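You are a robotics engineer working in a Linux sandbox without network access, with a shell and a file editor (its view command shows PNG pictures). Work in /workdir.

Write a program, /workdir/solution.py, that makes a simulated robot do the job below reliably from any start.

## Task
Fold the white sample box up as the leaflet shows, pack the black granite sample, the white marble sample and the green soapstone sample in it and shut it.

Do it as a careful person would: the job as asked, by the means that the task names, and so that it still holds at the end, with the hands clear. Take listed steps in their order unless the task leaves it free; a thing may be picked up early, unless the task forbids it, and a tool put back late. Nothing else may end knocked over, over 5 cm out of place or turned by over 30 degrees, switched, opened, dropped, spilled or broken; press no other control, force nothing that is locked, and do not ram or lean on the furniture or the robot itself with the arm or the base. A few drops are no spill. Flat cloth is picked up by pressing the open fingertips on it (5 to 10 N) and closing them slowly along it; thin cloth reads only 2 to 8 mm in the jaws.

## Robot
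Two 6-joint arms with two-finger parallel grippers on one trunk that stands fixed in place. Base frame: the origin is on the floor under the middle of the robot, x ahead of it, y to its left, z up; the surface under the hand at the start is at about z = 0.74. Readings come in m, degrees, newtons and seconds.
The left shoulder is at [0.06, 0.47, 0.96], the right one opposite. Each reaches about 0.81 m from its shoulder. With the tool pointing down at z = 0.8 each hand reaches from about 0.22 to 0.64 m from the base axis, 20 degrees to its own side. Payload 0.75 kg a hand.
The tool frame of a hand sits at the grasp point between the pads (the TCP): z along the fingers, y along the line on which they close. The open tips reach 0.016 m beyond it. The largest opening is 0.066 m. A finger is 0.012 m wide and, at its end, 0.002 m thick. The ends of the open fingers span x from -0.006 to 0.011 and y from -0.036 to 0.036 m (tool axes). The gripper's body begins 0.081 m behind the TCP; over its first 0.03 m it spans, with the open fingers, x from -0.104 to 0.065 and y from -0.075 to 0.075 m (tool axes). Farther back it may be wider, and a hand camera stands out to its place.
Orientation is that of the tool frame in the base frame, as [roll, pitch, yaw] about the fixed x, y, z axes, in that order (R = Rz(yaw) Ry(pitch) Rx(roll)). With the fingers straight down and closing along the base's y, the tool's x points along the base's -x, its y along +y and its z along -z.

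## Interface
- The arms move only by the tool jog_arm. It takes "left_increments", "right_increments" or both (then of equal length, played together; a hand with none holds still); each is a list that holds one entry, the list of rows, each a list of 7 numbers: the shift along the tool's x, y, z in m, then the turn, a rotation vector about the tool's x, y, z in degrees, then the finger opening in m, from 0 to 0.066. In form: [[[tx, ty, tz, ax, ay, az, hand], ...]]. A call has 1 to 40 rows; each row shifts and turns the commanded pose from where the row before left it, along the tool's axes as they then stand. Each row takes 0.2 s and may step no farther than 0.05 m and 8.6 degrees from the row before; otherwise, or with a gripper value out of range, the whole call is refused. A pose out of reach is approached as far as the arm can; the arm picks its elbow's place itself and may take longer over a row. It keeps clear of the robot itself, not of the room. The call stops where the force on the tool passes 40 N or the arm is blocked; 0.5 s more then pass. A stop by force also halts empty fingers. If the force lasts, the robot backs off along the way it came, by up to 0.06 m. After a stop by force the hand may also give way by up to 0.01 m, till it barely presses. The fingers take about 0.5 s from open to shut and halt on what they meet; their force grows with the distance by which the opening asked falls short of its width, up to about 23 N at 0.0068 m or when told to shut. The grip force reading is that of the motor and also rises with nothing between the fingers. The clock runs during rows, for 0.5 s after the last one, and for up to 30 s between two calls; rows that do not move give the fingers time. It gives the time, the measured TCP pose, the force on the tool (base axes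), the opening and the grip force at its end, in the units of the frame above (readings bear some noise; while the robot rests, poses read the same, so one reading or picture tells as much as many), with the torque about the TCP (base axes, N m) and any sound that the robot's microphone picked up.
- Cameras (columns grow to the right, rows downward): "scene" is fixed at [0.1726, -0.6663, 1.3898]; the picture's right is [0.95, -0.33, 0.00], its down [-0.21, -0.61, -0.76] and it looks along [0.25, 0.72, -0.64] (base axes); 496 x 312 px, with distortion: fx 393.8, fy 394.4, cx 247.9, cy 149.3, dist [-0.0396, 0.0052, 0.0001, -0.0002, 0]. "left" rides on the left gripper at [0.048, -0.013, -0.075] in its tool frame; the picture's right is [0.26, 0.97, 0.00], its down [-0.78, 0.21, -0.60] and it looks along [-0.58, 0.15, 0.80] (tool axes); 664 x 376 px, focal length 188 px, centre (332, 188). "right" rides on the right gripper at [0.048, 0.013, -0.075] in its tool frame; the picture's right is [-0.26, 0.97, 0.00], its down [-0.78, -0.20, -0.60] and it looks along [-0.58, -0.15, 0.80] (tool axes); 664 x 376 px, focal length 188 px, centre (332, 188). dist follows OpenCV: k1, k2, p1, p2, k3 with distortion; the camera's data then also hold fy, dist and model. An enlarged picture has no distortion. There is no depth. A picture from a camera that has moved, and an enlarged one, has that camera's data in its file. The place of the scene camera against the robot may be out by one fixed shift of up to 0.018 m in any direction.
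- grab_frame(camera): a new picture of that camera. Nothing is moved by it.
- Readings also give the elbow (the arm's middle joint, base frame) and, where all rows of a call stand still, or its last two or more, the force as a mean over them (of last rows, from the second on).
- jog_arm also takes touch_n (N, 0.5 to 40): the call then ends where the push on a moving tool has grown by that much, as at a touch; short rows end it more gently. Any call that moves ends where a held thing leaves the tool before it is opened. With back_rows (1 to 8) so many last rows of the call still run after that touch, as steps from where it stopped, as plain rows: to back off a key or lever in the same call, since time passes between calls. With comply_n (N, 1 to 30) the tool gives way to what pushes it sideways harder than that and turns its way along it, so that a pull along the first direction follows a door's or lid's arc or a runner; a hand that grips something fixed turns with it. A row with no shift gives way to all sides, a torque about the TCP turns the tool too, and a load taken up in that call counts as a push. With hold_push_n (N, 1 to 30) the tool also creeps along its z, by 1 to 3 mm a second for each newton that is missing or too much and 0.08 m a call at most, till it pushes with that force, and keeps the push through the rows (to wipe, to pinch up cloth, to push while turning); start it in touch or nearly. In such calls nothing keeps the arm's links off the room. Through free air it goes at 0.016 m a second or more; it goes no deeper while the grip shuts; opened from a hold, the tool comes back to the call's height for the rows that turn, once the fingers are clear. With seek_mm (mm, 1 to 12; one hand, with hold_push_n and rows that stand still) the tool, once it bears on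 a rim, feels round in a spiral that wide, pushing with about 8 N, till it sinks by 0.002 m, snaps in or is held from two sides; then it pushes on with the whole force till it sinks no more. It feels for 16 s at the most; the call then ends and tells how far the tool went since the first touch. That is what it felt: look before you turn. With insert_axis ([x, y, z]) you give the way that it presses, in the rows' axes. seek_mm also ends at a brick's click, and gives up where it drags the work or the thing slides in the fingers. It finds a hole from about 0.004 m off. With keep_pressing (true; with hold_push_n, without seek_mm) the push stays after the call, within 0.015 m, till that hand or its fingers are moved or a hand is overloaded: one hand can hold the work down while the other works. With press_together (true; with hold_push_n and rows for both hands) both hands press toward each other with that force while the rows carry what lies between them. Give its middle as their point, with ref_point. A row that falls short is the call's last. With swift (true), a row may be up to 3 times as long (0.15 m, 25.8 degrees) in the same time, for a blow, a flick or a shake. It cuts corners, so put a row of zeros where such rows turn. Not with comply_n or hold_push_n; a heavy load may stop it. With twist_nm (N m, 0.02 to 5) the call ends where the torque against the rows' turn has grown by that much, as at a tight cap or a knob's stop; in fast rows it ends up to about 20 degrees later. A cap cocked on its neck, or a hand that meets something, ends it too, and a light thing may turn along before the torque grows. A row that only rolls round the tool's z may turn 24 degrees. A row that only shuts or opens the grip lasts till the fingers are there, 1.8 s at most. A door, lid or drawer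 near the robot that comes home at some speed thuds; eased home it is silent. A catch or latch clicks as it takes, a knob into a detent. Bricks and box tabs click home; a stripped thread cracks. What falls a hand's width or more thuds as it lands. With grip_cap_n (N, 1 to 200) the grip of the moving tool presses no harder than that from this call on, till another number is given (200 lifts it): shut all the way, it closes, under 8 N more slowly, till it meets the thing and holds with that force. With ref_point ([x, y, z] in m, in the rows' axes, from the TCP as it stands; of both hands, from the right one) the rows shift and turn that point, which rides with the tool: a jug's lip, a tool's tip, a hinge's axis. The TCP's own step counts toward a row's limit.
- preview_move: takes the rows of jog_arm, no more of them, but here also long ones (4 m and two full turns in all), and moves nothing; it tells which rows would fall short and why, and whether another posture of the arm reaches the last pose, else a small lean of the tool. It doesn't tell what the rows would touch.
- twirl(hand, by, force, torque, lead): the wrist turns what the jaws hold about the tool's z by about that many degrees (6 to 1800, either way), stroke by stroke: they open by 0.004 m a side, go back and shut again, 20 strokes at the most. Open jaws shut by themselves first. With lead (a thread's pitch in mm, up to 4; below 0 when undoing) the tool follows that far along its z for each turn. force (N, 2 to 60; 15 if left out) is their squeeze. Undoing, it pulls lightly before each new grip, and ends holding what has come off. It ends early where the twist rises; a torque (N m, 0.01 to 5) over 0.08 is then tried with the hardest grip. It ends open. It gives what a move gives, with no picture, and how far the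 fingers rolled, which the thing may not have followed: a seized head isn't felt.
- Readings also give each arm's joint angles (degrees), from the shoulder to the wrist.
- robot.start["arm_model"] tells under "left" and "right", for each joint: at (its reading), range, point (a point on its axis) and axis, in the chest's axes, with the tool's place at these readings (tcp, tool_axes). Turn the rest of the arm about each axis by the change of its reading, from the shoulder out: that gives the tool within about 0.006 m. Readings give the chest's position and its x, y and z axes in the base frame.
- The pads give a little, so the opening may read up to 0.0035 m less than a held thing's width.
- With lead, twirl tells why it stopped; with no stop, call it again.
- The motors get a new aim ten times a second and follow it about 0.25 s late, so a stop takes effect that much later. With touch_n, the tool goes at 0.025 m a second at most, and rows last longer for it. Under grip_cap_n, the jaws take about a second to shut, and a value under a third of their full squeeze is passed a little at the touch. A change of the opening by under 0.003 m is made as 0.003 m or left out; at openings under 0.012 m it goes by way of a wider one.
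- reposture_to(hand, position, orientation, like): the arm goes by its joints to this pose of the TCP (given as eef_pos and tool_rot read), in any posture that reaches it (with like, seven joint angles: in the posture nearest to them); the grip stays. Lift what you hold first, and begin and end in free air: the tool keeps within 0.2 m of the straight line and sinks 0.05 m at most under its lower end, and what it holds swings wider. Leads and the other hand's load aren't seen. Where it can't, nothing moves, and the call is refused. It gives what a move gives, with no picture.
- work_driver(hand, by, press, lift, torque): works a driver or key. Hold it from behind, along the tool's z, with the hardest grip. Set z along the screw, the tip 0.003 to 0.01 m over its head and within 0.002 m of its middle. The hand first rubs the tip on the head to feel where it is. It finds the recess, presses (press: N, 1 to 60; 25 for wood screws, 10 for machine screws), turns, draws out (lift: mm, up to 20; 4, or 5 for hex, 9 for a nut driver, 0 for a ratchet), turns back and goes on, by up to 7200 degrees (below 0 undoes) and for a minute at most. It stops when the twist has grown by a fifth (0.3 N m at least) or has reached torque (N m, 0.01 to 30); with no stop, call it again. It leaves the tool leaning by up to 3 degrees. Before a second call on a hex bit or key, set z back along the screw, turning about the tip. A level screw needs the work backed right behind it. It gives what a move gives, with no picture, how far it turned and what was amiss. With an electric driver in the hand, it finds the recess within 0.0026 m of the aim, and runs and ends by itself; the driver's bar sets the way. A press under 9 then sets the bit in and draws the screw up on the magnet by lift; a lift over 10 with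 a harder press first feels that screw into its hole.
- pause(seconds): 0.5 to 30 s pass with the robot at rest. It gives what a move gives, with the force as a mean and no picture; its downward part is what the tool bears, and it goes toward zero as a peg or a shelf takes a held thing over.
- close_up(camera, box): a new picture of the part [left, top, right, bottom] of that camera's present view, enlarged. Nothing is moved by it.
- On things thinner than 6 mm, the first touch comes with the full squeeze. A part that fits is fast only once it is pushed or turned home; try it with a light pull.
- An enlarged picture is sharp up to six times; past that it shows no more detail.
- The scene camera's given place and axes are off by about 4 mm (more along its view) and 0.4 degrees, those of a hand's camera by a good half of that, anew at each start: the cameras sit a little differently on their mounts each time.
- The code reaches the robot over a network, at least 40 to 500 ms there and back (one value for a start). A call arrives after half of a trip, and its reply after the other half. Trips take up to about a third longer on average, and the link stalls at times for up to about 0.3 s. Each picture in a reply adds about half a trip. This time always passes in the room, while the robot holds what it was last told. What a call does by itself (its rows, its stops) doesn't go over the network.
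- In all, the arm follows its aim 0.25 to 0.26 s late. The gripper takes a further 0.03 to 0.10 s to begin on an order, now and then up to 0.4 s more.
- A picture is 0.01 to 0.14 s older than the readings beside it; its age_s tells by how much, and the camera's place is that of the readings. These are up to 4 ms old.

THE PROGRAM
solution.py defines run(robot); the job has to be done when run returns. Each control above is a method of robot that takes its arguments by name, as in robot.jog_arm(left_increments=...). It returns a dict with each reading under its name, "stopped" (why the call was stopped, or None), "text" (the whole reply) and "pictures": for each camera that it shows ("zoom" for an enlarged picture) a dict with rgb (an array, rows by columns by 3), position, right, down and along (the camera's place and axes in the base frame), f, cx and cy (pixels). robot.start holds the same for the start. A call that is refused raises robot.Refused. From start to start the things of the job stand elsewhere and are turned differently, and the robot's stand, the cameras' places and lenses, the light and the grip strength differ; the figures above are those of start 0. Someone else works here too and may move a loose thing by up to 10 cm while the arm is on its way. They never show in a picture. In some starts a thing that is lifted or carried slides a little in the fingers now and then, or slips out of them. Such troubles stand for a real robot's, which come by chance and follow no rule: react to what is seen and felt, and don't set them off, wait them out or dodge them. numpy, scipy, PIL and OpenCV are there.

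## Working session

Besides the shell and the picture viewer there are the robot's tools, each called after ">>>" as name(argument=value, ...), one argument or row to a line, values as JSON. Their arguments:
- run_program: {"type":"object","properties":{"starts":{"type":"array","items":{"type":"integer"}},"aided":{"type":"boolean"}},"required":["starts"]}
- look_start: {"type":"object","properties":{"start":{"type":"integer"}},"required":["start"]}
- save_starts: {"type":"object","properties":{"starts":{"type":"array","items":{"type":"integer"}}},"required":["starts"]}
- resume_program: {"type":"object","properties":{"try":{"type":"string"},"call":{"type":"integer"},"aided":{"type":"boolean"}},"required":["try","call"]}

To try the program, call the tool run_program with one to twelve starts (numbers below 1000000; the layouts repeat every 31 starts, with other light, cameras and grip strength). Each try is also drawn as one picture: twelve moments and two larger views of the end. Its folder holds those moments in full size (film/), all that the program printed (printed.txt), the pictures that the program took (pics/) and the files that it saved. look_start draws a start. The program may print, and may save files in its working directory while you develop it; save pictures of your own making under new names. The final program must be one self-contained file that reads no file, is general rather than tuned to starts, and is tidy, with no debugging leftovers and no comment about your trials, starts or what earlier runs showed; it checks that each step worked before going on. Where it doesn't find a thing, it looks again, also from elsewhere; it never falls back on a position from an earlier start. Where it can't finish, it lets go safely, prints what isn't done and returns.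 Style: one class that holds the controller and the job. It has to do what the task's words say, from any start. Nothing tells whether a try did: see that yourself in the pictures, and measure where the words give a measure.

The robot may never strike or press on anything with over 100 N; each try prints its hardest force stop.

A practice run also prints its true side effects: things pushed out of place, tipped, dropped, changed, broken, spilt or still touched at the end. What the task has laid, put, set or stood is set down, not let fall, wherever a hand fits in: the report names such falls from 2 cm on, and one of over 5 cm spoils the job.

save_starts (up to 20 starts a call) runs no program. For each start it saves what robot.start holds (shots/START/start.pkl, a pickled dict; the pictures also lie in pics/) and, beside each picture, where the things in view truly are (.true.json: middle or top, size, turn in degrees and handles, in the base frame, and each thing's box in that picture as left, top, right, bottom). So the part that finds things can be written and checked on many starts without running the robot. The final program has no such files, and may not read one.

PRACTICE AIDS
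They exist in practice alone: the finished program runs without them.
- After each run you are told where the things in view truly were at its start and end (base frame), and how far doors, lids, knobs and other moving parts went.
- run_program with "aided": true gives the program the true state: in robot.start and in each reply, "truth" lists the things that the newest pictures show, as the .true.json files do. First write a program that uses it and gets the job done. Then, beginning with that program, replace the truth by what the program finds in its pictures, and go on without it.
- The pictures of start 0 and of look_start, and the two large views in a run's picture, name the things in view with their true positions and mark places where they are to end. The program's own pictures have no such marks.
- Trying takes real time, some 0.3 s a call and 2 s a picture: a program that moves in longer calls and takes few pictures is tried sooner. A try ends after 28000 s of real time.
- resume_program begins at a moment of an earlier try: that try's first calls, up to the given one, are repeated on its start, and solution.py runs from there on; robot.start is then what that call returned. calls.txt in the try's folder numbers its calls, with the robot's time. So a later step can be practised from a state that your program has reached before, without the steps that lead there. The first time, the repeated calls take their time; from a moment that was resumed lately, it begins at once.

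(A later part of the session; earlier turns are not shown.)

```bash
cd /workdir && cat src/40_fold.py
```

```text
    # ---------------------------------------------------------------- strokes: one hand folds, the other holds

    def crease(self, name, folds=None):
        """A frame in a panel, on its crease: x toward the free edge, z off the inner face."""
        _, pivot, axis = PANELS[name][:3]
        axis = np.r_[axis, 0.0]
        return self.panel_poses(folds)[name] @ frame(np.c_[np.cross(EZ, axis), -axis, EZ],
                                                     np.r_[np.array(pivot) * MM, CARD / 2])

    def reach(self, hand, ways):
        """The room that the arm's joints and the fixed things leave for each of many ways."""
        q, room = self.readings_for(hand, ways)
        room = 0.2 * (room.min(-1) - 2 * DEG) - (np.abs(np.diff(q, axis=-2)).max((-2, -1)) > 90 * DEG)
        alive = room > -8 * MM
        room[alive] = np.minimum(room[alive], self.open_room(ways[alive]).min(-1))
        return room

    def among_card(self, room, stroke, far=()):
        """Lowers the room of each of a stroke's ways to what the card, the stones and some far points leave."""
        for k, (poses, gap, folds) in enumerate(zip(np.swapaxes(stroke["ways"], 0, 1), stroke["gaps"], stroke["folds"])):
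            self.narrow(room, poses, gap, self.card_points(folds, stroke["touched"]), 2.5 * MM)
            self.narrow(room, poses, gap, self.card_points(folds), 2.5 * MM, 0.07)
            self.narrow(room, poses, gap, far if k < stroke.get("held", 0) else (), 15 * MM)
        return room

    def rate(self, hand, stroke):
        """The clearance of each of a stroke's ways for this hand."""
        return self.among_card(self.reach(hand, stroke["ways"]), stroke, self.others(hand) if stroke.get("held") else ())

    def prospects(self, stroke, shifts, also_here=False):
        """How well a stroke could be made after each of many shifts of the blank: from 0 (not at all) to 1."""
        stones, self.stones = self.stones, {}
        clear = self.among_card(np.full(len(stroke["ways"]), AMPLE), stroke)
        self.stones = stones
        keep = np.flatnonzero(clear > 0)
        keep = keep[np.argsort(stroke["cost"][keep] - clear[keep])[:400]]
        ways = stroke["ways"][keep][:, np.linspace(0, len(stroke["gaps"]) - 1, 5).astype(int)].astype("f4")
        cost, worth = stroke["cost"][keep] - stroke["cost"].min(), np.zeros(len(shifts))
        for hand in stroke.get("hands", HANDS):
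            most = np.minimum(clear[keep], self.reach(hand, ways)) if also_here else clear[keep]
            for part in np.array_split(np.arange(len(shifts)), 1 + len(shifts) // 40):
                room = np.minimum(self.reach(hand, shifts[part, None, None].astype("f4") @ ways), most)
                value = (room > 0) * np.clip(0.6 + (room - 0.5 * cost) / (2.5 * AMPLE), 0.3, 1)
                worth[part] = np.maximum(worth[part], value.max(1, initial=0))
        return worth

    def station(self, strokes, must=False):
        """Slides the blank to where the first of these strokes, and as many of the others as may be, are easy."""
        here = self.state[BOX_AT:BOX_AT + 3]
        facing = np.pi * np.round(here[2] / np.pi)
        grid = np.stack(np.meshgrid(np.arange(0.32, 0.49, 0.02), np.arange(-0.05, 0.21, 0.05),
                                    facing + np.arange(-35, 36, 7) * DEG, indexing="ij"), -1)
        places = np.vstack([grid.reshape(-1, 3), here])
        shifts = np.array([frame(turn(EZ * yaw), (x, y, TABLE)) for x, y, yaw in places]) @ np.linalg.inv(self.box())
        poses = self.panel_poses()
        card = np.vstack([carry(poses[name], self.skin[name][::2]) for name in NAMES])
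        card = card @ shifts[:, :3, :3].transpose(0, 2, 1) + shifts[:, None, :3, 3]
        grips = [self.prospects(self.clamp_stroke(name), shifts, True) for name in self.handles()]
        carried = np.max(grips + [np.zeros(len(shifts))], 0) > 0.5
        merit = np.where(carried, -0.2, -1.2) - np.linalg.norm((places - here) * (1, 1, 0.25), axis=1) * np.where(carried, 1, 8)
        merit[-1] = -9 * must
        merit -= 9 * (self.leaflet_distance(card).min(1) < 15 * MM) + 9 * (places[:, 0] < min(self.first_x, 0.38) - 0.01)
        for stone in self.stones.values():
            apart = (np.abs(carry(np.linalg.inv(stone), card)[..., :2]) - STONE[:2] / 2).max(2).min(1)
            merit -= 0.5 * np.clip(1 - apart / 0.03, 0, 2)
        for k, stroke in enumerate(strokes):
            worth = self.prospects(stroke, shifts)
            spread = uniform_filter(worth[:-1].reshape(grid.shape[:-1]), (3, 1, 3), mode="nearest").ravel()
            merit += np.r_[(worth[:-1] + 2 * spread) / 3, worth[-1]] - 5 * (worth == 0) * (k == 0)
            log("   worth here %.2f, best %.2f" % (worth[-1], worth.max()))
        best = merit.argmax()
        log("  station", here / (MM, MM, DEG), places[best] / (MM, MM, DEG), "%.2f %.2f" % (merit[-1], merit[best]))
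        if merit[best] < -4:
            raise Trouble("there is no place on the table where the hands can work on the box")
        if best < len(places) - 1 and carried[best]:
            self.slide(self.handles()[np.argmax([grip[best] for grip in grips])], places[best])
        elif best < len(places) - 1:
            self.drag(places[best])

    def handles(self):
        """The walls by which the box can be taken."""
        return [name for name in ("sideL", "sideR") if self.fold(name) > 55] + ["front"] * bool(self.fold("front") > 80)

    def slide(self, name, place):
        """Takes the box by a wall and slides it to a new place."""
        there = frame(turn(EZ * place[2]), (*place[:2], TABLE))

        def build():
            stroke, here = self.clamp_stroke(name), self.box()
            low = np.linalg.inv(here) @ stroke["ways"][:, -1]
            onward = [between(here, there, share) @ low for share in (0.25, 0.5, 0.75, 1)]
            return dict(stroke, ways=np.concatenate([stroke["ways"], np.stack(onward + [raised(onward[-1], 0.06)], 1)], 1))

        self.let_go()
        hand, poses, _ = self.set_up(build, settled=True)
        if self.room(OTHER[hand], self.tool(OTHER[hand])[None], OPEN, (), self.card_points_at(there), reach=False)[0] < 0.03:
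            self.park(OTHER[hand])
        self.move(hand, poses[1:3], 0.012, free=True)
        self.move(hand, [poses[2]] * 4, gap=np.linspace(0.04, 0, 4))
        self.move(hand, poses[3:7], 0.012)
        self.set_gap(hand, 0.05)
        self.move(hand, poses[7], 0.015)
        self.state[BOX_AT:BOX_AT + 3] = place
        self.doubt_box(4 * MM, 2 * DEG)
        self.find_again(hand)

    def card_points_at(self, there):
        """Points on the standing panels, as the box is now and on its way to another place."""
        here = self.box()
        return np.vstack([carry(between(here, there, share) @ np.linalg.inv(here), self.card_points()[::3]) for share in (0, 0.5, 1)])

    def choose(self, stroke):
        """The best hand and way for a stroke, the pose in which the other hand holds the card down, and the clearance."""
        ranked = []
        for hand in stroke.get("hands", HANDS):
            room = self.rate(hand, stroke)
            merit = np.minimum(room, AMPLE) - stroke["cost"] - 0.02 * (room < 0)
            merit -= 0.3 * MM * np.abs(self.readings_for(hand, stroke["ways"][:, 0])[0][:, 5] - self.goal[hand][5])
            ranked += [(merit[k], room[k], hand, k) for k in np.argsort(-merit)[:20:4]]
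        ranked.sort(reverse=True)
        if not stroke.get("holds") or ranked[0][1] < -8 * MM:
            return ranked[0][2], ranked[0][3], None, ranked[0][1]
        axes = self.attitudes(48, 12)
        poses = np.concatenate([self.poses_at(self.spot(*(point + (3,))[:3]), axes) for point in stroke["holds"]])
        under = ("front", "top", "inner") * (len(stroke["holds"][0]) > 2)
        near = np.vstack([self.card_points(folds, under) for folds in stroke["folds"][::(len(stroke["folds"]) - 1) // 2]])
        options, best = {}, None
        for merit, room, hand, k in ranked:
            if best is not None and merit + AMPLE < best[0] + 1.5 * MM:
                break
            holder = OTHER[hand]
            if holder not in options:
                holds = poses if self.holding is None or self.holding[0] != holder else np.r_[[self.holding[1]], poses]
                cost = 4 * MM * (1 + holds[:, 2, 2])
                cost += 0.4 * MM * np.abs(self.readings_for(holder, holds)[0][:, 5] - self.goal[holder][5])
                cost[:len(holds) - len(poses)] = -2 * MM
                free = self.room(holder, holds, 0.0, near)
                keep = np.argsort(cost - np.minimum(free, AMPLE))[:max(1, (free > -2 * MM).sum())]
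                options[holder] = holds[keep], cost[keep], free[keep]
            holds, cost, free = options[holder]
            swept = np.vstack([self.arm_points(hand, pose, gap) for pose, gap in zip(stroke["ways"][k], stroke["gaps"])])
            swept = swept[np.unique(np.round(swept / 0.012), axis=0, return_index=True)[1]]
            for part in np.array_split(np.arange(len(holds)), 1 + len(holds) // 150):
                clear = np.minimum(free[part], self.room(holder, holds[part], 0.0, (), swept, reach=False))
                total = merit + np.minimum(clear, AMPLE) - cost[part] - 0.02 * (clear < 0)
                if best is None or total.max() > best[0]:
                    best = total.max(), hand, k, holds[part][total.argmax()], min(room, clear[total.argmax()])
                if clear.max() >= min(AMPLE, free[part].min()):
                    break
        return best[1:]

    def drag(self, place):
        """Draws the flat blank toward a new place, with one hand pressing on its base and one on its lid."""
        self.let_go()
        x, y, yaw = place + np.clip((place - self.state[BOX_AT:BOX_AT + 3]) / 2, -DRAG_LEAD, DRAG_LEAD)
        here, there = self.box(), frame(turn(EZ * yaw), (x, y, TABLE))
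        axes, near, paths, swept = self.attitudes(48, 12), self.card_points(), {}, ()
        lid_hand = "left" if here[1, 1] > 0 else "right"
        for hand, point in ((OTHER[lid_hand], (0, -25, 3)), (lid_hand, (0, 185, 3))):
            ways = np.stack([between(here, there, share) @ np.linalg.inv(here) @ self.poses_at(self.spot(*point), axes)
                             for share in np.linspace(0, 1, 4)], 1)
            room = np.min([self.room(hand, ways[:, 0], 0.0, near, swept)] + [self.room(hand, ways[:, k], 0.0) for k in (1, 2, 3)], 0)
            q = self.readings_for(hand, ways)[0]
            cost = 4 * MM * (1 + ways[:, 0, 2, 2]) + 0.4 * MM * np.abs(q[:, 0, 5] - self.goal[hand][5])
            k = np.argmax(np.minimum(room, AMPLE) - cost - (np.ptp(q[..., 5], axis=1) > np.pi))
            if room[k] < 0:
                raise Trouble("the hands cannot reach to slide the blank")
            paths[hand], swept = ways[k], self.arm_points(hand, ways[k, 0], 0.0)
        for hand, path in paths.items():
            self.make_way(hand, raised(path[0], 15 * MM), 0.0)
            self.travel(hand, raised(path[0], 15 * MM), 0.0)
        pushes = {hand: 4 * unit(path[-1, :3, 3] - path[0, :3, 3]) - 14 * EZ for hand, path in paths.items()}
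        self.move_both({h: [raised(p[0], 2 * MM), p[0]] for h, p in paths.items()}, 0.005,
                       pushes=dict.fromkeys(HANDS, [0 * EZ, -14 * EZ]))
        length = max(np.linalg.norm(path[-1, :3, 3] - path[0, :3, 3]) for path in paths.values())
        shares = np.linspace(0, 1, 3 + int(length / 0.008))[1:]
        self.move_both({h: [between(here, there, share) @ np.linalg.inv(here) @ p[0] for share in shares]
                        for h, p in paths.items()}, 1.0, pushes=pushes)
        self.move_both({h: [p[-1], raised(p[-1], 0.04)] for h, p in paths.items()}, 0.012)
        self.state[BOX_AT:BOX_AT + 3] = x, y, yaw
        self.doubt_box(30 * MM, 10 * DEG)
        self.find_again(OTHER[lid_hand])

    def let_go(self):
        """Lifts the hand that holds the card down."""
        if self.holding is not None:
            (hand, pose), self.holding = self.holding, None
            clamped = self.opening(hand) > 0.5 * MM and self.reply[hand + "_grip_force"] > 3
            if clamped:
                self.move(hand, [raised(pose, 3 * MM)] * 2)
                self.set_gap(hand, 0.05)
            self.move(hand, [pose, raised(pose, 0.06)], 0.015)

    def park(self, hand):
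        """Takes a hand out of the way, to its own side."""
        if self.holding is not None and self.holding[0] == hand:
            self.let_go()
        self.travel(hand, frame(DOWN, (0.33, -0.33 * MIRROR[hand], 0.97)))

    def make_way(self, hand, pose, gap):
        """Parks the other hand if it is where this one has to go."""
        poses = np.reshape([pose, raised(pose, 0.06)], (-1, 4, 4))
        if self.room(hand, poses, gap, (), self.others(hand), reach=False).min() < 0:
            self.park(OTHER[hand])

    def set_up(self, build, settled=False):
        """Places both hands for a stroke and looks from there. Returns the hand, its poses and the stroke."""
        for _ in range(5):
            stroke = build()
            hand, k, hold, room = self.choose(stroke)
            log("  choose", hand, stroke["tags"][k], "room %.1f" % (room / MM), hold is not None and carry(np.linalg.inv(self.box()) @ hold, TIP) / MM, hold is not None and self.box()[:3, :3].T @ hold[:3, 2] * 10)
            if room < -2 * MM and (settled or stroke.get("held")):
                break
            if room < -2 * MM:
                self.station([stroke], must=True)
                continue
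            holder, first, gap = OTHER[hand], stroke["ways"][k, 0], stroke["gaps"][0]
            if stroke.get("held"):
                pass
            elif hold is None:
                self.let_go()
                self.make_way(hand, stroke["ways"][k], gap)
            elif self.holding is None or not np.allclose(hold, self.holding[1]) or not self.load[holder].any():
                self.let_go()
                self.make_way(holder, raised(hold, 15 * MM), 0.0)
                self.travel(holder, raised(hold, 15 * MM), 0.0)
                self.move(holder, [raised(hold, 2 * MM), hold], 0.005, push=[0 * EZ, -HOLD_DOWN * EZ])
                self.holding = holder, hold
            self.travel(hand, first, gap)
            self.doubt_box(2 * MM, 0.6 * DEG)
            self.observe(self.take(hand))
            stroke = build()
            if self.rate(hand, dict(stroke, ways=stroke["ways"][k:k + 1]))[0] > -4 * MM:
                return hand, stroke["ways"][k], stroke
        raise Trouble("the hands have no room to work on the box")

    def drive(self, hand, poses, pushes, step, at=TIP, gap=None, **options):
        return self.move(hand, poses, step, gap, pushes, at=at, **options)

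    @staticmethod
    def straddle(flat, points, rolls, leans, flip, offsets):
        """Poses of a hand that closes across a crease, with the lowest corner of one fingertip at these points.

        The hand rolls over the parent panel and leans along the crease (degrees); offsets lead outward from the
< truncated lines 246-270 >
...       return dict(ways=np.array(ways), cost=np.array(cost), gaps=np.r_[gaps, OPEN], touched=(name,), tags=tags,
                    folds=[{name: angle} for angle in np.r_[angles, angles[-1] / 2]], out=flat[:3, 0], holds=self.holds_for(name))

    def pinch(self, name):
        """Gives a flat panel its first bend, so that its edge stays off the table."""
        hand, poses, stroke = self.set_up(lambda: self.pinch_stroke(name))
        across, force = EY * np.sign(poses[0, :3, 1] @ stroke["out"]) * OPEN, PINCH_PUSH

        def press(path, step, share, gap=None, ramp=1.0):
            nonlocal force
            done = self.move(hand, path, step, gap, np.outer(ramp, -force * EZ - PINCH_BIAS * stroke["out"]),
                             at=TIP - (share - 0.5) * across)
            short = np.clip(PINCH_PUSH + 2 - self.force(hand)[2], -4, 10) * done
            force += 0.8 * short
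            log("     roll %.1f grip %.1f force %.0f" % (np.arcsin(unit(across) @ self.tool(hand)[2, :3]) / DEG, self.reply[hand + "_grip_force"], force))
            return done, short

        self.move(hand, raised(poses[1], 6 * MM), 0.01, free=True)
        self.settle(hand, raised(poses[1], 6 * MM), 1.5 * MM)
        if abs(press(poses[[1, 1, 1, 2]], 0.004, 0.65, ramp=[0.3, 0.7, 1, 1])[1]) > 3:
            press(poses[[2, 2]], 0.004, 0.65)
        self.set_gap(hand, OPEN - 14 * MM, grip_cap_n=PINCH_GRIP)
        for part, step in ((poses[3:5], 0.0007), (poses[5:7], 0.0007), (poses[7:-1], 0.0009)):
            if self.reply[hand + "_grip_force"] < 3 or not press(part, step, 0.95, self.opening(hand) - 10 * MM)[0]:
                break
        reached = self.true_chain(hand, self.goal[hand])[0]
        self.move(hand, [reached] * 3, 0.01, OPEN, np.outer([0.5, 0.2, 0], -force * EZ * self.load[hand].any()))
        self.move(hand, raised(reached, 0.03), 0.012, grip_cap_n=200)
        return hand

    def hook_stroke(self, name, schedule, alongs):
        """A stroke in which the inner face of an open finger takes a panel's free edge through a schedule of folds."""
        flat = self.crease(name, dict.fromkeys(NAMES, 0.0))
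        out, side = flat[:3, 0], flat[:3, 1]
        first = np.clip(self.edge_height(name, schedule[0]) - 1 * MM, 3 * MM, HOOK_DEPTH)
        tips, pushes, rises = [], [], []
        for folds in schedule:
            panel = self.crease(name, folds)
            axial, normal = panel[:3, 0], panel[:3, 2]
            rise = (np.arctan2(axial[2], axial @ out) / DEG + 90) % 360 - 90
            down = axial if rise > 90 + HOOK_ROLL else turn(side * -HOOK_ROLL * DEG) @ EZ
            tips.append(carry(panel, (WIDTH[name], 0, -CARD / 2)) - np.interp(rise, (45, 80), (first, HOOK_DEPTH)) * down)
            share = np.interp(rise, (45, 65), (1, 0))
            push = np.interp(rise, (45, 65, 120, 165), (5, 3, 3, 15 if "side" in name else 11))
            pushes.append(normal * push - share * HOOK_PUSH * unit(axial + out) - np.interp(rise, (140, 172), (0, 7)) * out)
            rises.append(rise)
        start = tips[0] + 6 * MM * out
        tips = np.array([start + 0.035 * EZ, start + 4 * MM * EZ, start - 2 * MM * out, *tips,
                         tips[-1] + max(0.03, TABLE + 0.075 - tips[-1][2]) * EZ - 8 * MM * normal])
        rises = np.array(rises[:1] * 3 + rises + rises[-1:])
        gaps = np.interp(rises, (60, 125, 170), (HOOK_GAP, 0.032, 0.02))
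        ways, cost, tags = [], [], []
        for along, lean, flip, late in itertools.product(alongs, range(-45, 46, 9), (1, -1), (0, -15, 15)):
            rolls = HOOK_ROLL + late * np.clip((rises - 90) / 30, 0, 1)
            ways.append(self.straddle(flat, carry(np.linalg.inv(flat), tips) + along * MM * EY, rolls, lean, flip, gaps / 2))
            cost.append((0.06 * abs(lean) + 0.02 * abs(along - alongs[0]) + 0.05 * abs(late)) * MM)
            tags.append((along, lean, flip, late))
        return dict(ways=np.array(ways), cost=np.array(cost), gaps=gaps, pushes=pushes, holds=self.holds_for(name),
                    folds=schedule[:1] * 3 + schedule + [{key: 0.55 * angle for key, angle in schedule[-1].items()}],
                    touched=(name,), out=out, tags=tags)

    def edge_height(self, name, folds=None):
        return carry(self.crease(name, folds), (WIDTH[name], 0, -CARD / 2))[2] - TABLE

    @staticmethod
    def sweep(first, last, step=15):
        return np.linspace(first, last, 2 + int(abs(last - first) / step))

    @staticmethod
    def holds_for(name):
        """Where one hand may hold the card down while the other folds this panel."""
        end = 1 if name[-1] == "R" else -1
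        if name == "inner":
            return [(x, y) for x in (0, 40, -40) for y in (-5, 20)]
        if name == "flap":
            return [(x, y) for x in (0, 40, -40, 70, -70) for y in (135, 165, 195)]
        return [(end * x, y) for x in (10, -25) for y in ((-40, 0, 40) if "side" in name else (135, 165, 200))]

    def lift_stroke(self, name, now=None):
        """The stroke that folds a panel whose edge is off the table."""
        now = now or {panel: self.fold(panel) for panel in (name, "front", "top")}
        if name == "inner":
            bent = now["top"] + now["inner"]
            keys = [(angle, bent + (max(bent, 24) - bent) * min(1, (angle - now["front"]) / 20))
                    for angle in np.linspace(now["front"], 96, 8)]
            schedule = [dict(front=angle, top=bent / 2, inner=bent / 2) for angle, bent in keys]
            return self.hook_stroke(name, schedule, (0, 22, -22))
        schedule = [{name: angle} for angle in self.sweep(now[name], OVERBEND[name[:4]])]
        for folds in schedule if "side" in name else ():
            folds.update(dict.fromkeys(("front ear" + name[-1], "back ear" + name[-1]),
                                       np.interp(folds[name], (138, 160), (0, -78))))
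        return self.hook_stroke(name, schedule, ALONG[name])

    def hook(self, name):
        """Folds a panel by its raised edge, well past the angle at which it is to rest."""
        hand, poses, stroke = self.set_up(lambda: self.lift_stroke(name))
        at = TIP + EY * np.sign(poses[0, :3, 1] @ stroke["out"]) * HOOK_GAP / 2
        self.move(hand, poses[1], 0.01, free=True)
        self.move(hand, poses[[2, 3, 3]], 0.004, push=np.outer([0, 0.5, 1], -HOOK_PUSH * stroke["out"]), at=at)
        for k in range(4, len(poses) - 1, self.STEP):
            e = min(k + self.STEP, len(poses) - 1)
            self.drive(hand, poses[k:e], stroke["pushes"][k - 3:e - 3], 0.005, at, stroke["gaps"][k:e])
        self.drive(hand, poses[-1], None, 0.012)
        return hand

    def clamp_stroke(self, name, hands=HANDS):
        """The open fingers come down astride a wall; at a side they lean toward the lid if they can."""
        flat, lean_out = self.crease(name, {name: 0.0}), 25 * np.cos(self.fold(name) * DEG)
        points = (np.array([(lean_out, 0, 65), (lean_out, 0, 35), (0, 0, 7)]) - 3.3 * EX * (name == "front")) * MM
        tags = list(itertools.product((0, 20, -20, 40, -40), range(-45, 46, 9), (1, -1), (0, 5)))
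        ways = [self.straddle(flat, points + along * MM * EY, np.full(3, roll), lean, flip, np.zeros(3))
                for along, lean, flip, roll in tags]
        ways = np.array(ways)
        leaning = ways[:, 0, :3, 2] @ self.box()[:3, 1]
        cost = (8 * np.abs(leaning + 0.45) * (name != "front") + np.abs(tags) @ (0.04, 0.03, 0, 0.4)) * MM
        return dict(ways=ways, cost=cost, gaps=[0.06] * 3, folds=[{}] * 3, hands=hands, tags=tags,
                    touched=(name, "top", "inner") if name == "front" else (name,))

    def clamp(self, name, hands=HANDS):
        """Squeezes a side upright and holds the box down by it."""
        hand, poses, _ = self.set_up(lambda: self.clamp_stroke(name, hands))
        self.move(hand, poses[1:], 0.012, free=True)
        self.move(hand, [poses[-1]] * 6, gap=np.linspace(0.05, 0, 6))
        hold = raised(poses[-1], -4 * MM)
        self.move(hand, [hold] * 2, push=np.outer([0.5, 1], -HOLD_DOWN * EZ))
        self.holding = hand, hold
        return hand

    def tuck_stroke(self):
        """One finger of an open hand rolls the inner wall over and down, while the other comes down behind the front wall."""
        flat, top, inner = self.crease("front", dict(front=0.0)), self.fold("top"), self.fold("inner")
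        keys = [(self.fold("front"), top, inner, 27, 2), (90, top, inner, 27, 5),
                (91, max(top, 30), max(inner, 28), 28, 9), (91, max(top, 58), max(inner, 30), 30, 9),
                (90, 82, 38, 33, 8), (89, 96, 52, 38, 6)]
        schedule = [dict(zip(("front", "top", "inner"), key)) for key in keys]
        panels = [np.linalg.inv(flat) @ self.crease("inner", folds) for folds in schedule]
        tips = [carry(panel, (key[3] * MM, 0, -CARD / 2)) for panel, key in zip(panels, keys)]
        pushes = [key[4] * flat[:3, :3] @ panel[:3, 2] for panel, key in zip(panels, keys)]
        start = np.array([max(carry(panels[0], (WIDTH["inner"], 0, 0))[0], tips[0][0]) + 10 * MM, 0, tips[0][2]])
        tips = np.array([start + 0.035 * EZ, start, *tips, (-25 * MM, 0, 2 * MM)])
        rolls = np.array([-20.0] * 6 + [-15, -6, TUCK_ROLL])
        gaps = np.array([44] * 5 + [48, 48, 40, 36]) * MM
        hand, held = OTHER[self.holding[0]], carry(np.linalg.inv(flat), self.holding[1][:3, 3])[1]
        ways, cost, tags = [], [], []
        for along, lean, flip in itertools.product((0, 20, -20), range(-36, 37, 9), (1, -1)):
            axes = flat[:3, :3] @ Rotation.from_rotvec(np.outer(-rolls * DEG, EY)).as_matrix()
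            axes = axes @ turn(EX * lean * DEG) @ np.c_[flip * EY, flip * EX, -EZ]
            corner = TIP + EX * 4.5 * MM * np.clip(-axes[0, 2, 0] * 8, -1, 1) - np.outer(flip * (gaps / 2 + 2 * MM), EY)
            ways.append(self.poses_at(carry(flat, tips + along * MM * EY), axes, corner))
            cost.append(0.1 * abs(lean) * MM + 0.05 * abs(along * MM - 0.35 * held))
            tags.append((along, lean, flip))
        return dict(ways=np.array(ways), cost=np.array(cost), gaps=gaps, pushes=pushes + [4 * flat[:3, 0] - 8 * EZ], tags=tags,
                    folds=schedule[:1] * 2 + schedule + schedule[-1:], touched=("front", "top", "inner"),
                    hands=[hand], held=len(gaps))

    def tuck(self):
        hand, poses, stroke = self.set_up(self.tuck_stroke)
        self.move(hand, poses[1], 0.012, stroke["gaps"][1], free=True)
        for k in range(2, len(poses), self.STEP):
            self.drive(hand, poses[k:k + self.STEP], stroke["pushes"][k - 2:k - 2 + self.STEP], 0.007, gap=stroke["gaps"][k:k + self.STEP])
        squeeze = poses[-1].copy()
        squeeze[:3, 3] += self.box()[:3, 1] * (-67 * MM - carry(np.linalg.inv(self.box()) @ squeeze, TIP)[1])
        for share, gap in zip(np.linspace(0.25, 1, 4), (0.028, 0.02, 0.012, 0.004)):
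            self.drive(hand, [between(poses[-1], squeeze, share)] * 2, -3 * EZ, 0.003, gap=gap)
        self.set_gap(hand, 0.0)
        self.move(hand, [squeeze] * 2, 0.002, push=-12 * EZ)
        away = raised(squeeze, 3 * MM)
        away[:3, 3] += 0.02 * self.box()[:3, 1]
        self.move(hand, [between(squeeze, away, share) for share in (0.1, 0.5, 1)], 0.01, gap=[0.02, 0.045, OPEN])
        self.move(hand, raised(away, 0.09), 0.015)
        return hand

    def touch(self, name, folds, point, axes):
        """Poses in which the shut fingers touch a panel's outer face with their tips by a point of its crease's frame.

        Also returns where on the panel they touch, in that frame.
        """
        rim = np.array([(4.5 + sx * np.interp(back, *np.array(FINGER).T[[0, 1]]),
                         sy * np.interp(back, *np.array(FINGER).T[[0, 2]]), 16 - back)
                        for back in range(0, 57, 2) for sx in (1, -1) for sy in (1, -1)]) * MM
        panel = self.crease(name, folds)
        poses = self.poses_at(carry(panel, np.insert(point, 2, -CARD / 2, -1)), axes)
        rim = rim @ axes.transpose(0, 2, 1) + poses[:, None, :3, 3]
        local = carry(np.linalg.inv(self.panel_poses(folds)[name]), rim)
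        depth = np.where(self.outside_by(name, local[..., :2]) < 0, local[..., 2], -1)
        poses[:, :3, 3] -= depth.max(1).clip(0)[:, None] * panel[:3, 2]
        return poses, carry(np.linalg.inv(panel), rim[np.arange(len(rim)), depth.argmax(1)])

    def poke_stroke(self, name, schedule, points, axes):
        """A stroke in which the shut fingers push a panel through a schedule of folds."""
        ways = [self.touch(name, folds, point, axes)[0] for folds, point in zip(schedule, points)]
        pushes = [self.crease(name, folds)[:3, 2] for folds in schedule]
        first, last = ways[0].copy(), ways[-1].copy()
        first[:, :3, 3] -= 6 * MM * pushes[0]
        last[:, :3, 3] -= 14 * MM * pushes[-1]
        ways = np.stack([raised(first, 0.04), first, *ways, last, raised(last, 0.05)], 1)
        return dict(ways=ways, gaps=[0.0] * ways.shape[1], pushes=pushes, touched=(name,),
                    folds=schedule[:1] * 2 + schedule + schedule[-1:] * 2, tags=(axes[:, :, 2] @ self.box()[:3, :3] * 10))

    def ear_stroke(self, name):
        """The tips push an ear round, at first low down and far out, where that tips its side the least."""
        end, wall, side = (1 if name[-1] == "R" else -1), (1 if name.startswith("back") else -1), "side" + name[-1]
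        first, rest, axes = self.fold(name), self.fold(side), self.attitudes(60, 12)
        angles = self.sweep(first, OVERBEND[name[:4]], 24)
        yielding = (rest,) * 4 if self.fold("top") > 60 else (86, 84, rest, rest - 8)
        schedule = [{name: first}] + [{name: angle, side: np.interp(angle, (0, 45, 90, 150), yielding)} for angle in angles]
        points = [(np.interp(angle, (45, 90), (44, 38)) - 3 * wall, end * wall * np.interp(angle, (30, 75), (11, 5)))
                  for angle in np.r_[first, angles]]
        stroke = self.poke_stroke(name, schedule, np.array(points) * MM, axes)
        contact = self.touch(name, {name: 15, side: 86}, np.array(points[0]) * MM, axes)[1]
        tipping = (23.5 * MM - end * wall * contact[:, 1]) / contact[:, 0]
        stroke["tags"] = np.c_[stroke["tags"], 10 * tipping]
        stroke["pushes"] = stroke["pushes"] * np.interp(np.r_[first, angles], (140, 178), (1, 5))[:, None]
        return dict(stroke, cost=20 * MM * tipping.clip(0.3) + 6 * MM * (1 + axes[:, 2, 2]),
                    holds=[(end * x, wall * y) for x in (0, -35) for y in (-30, 0)])

    def poke(self, build):
        hand, poses, stroke = self.set_up(build)
        self.move(hand, poses[1], 0.012, free=True)
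        for k in range(2, len(poses) - 2, self.STEP):
            self.drive(hand, poses[k:min(k + self.STEP, len(poses) - 2)], stroke["pushes"][k - 2:k - 2 + self.STEP], 0.008)
        self.drive(hand, poses[-2:], None, 0.012)
        return hand
```

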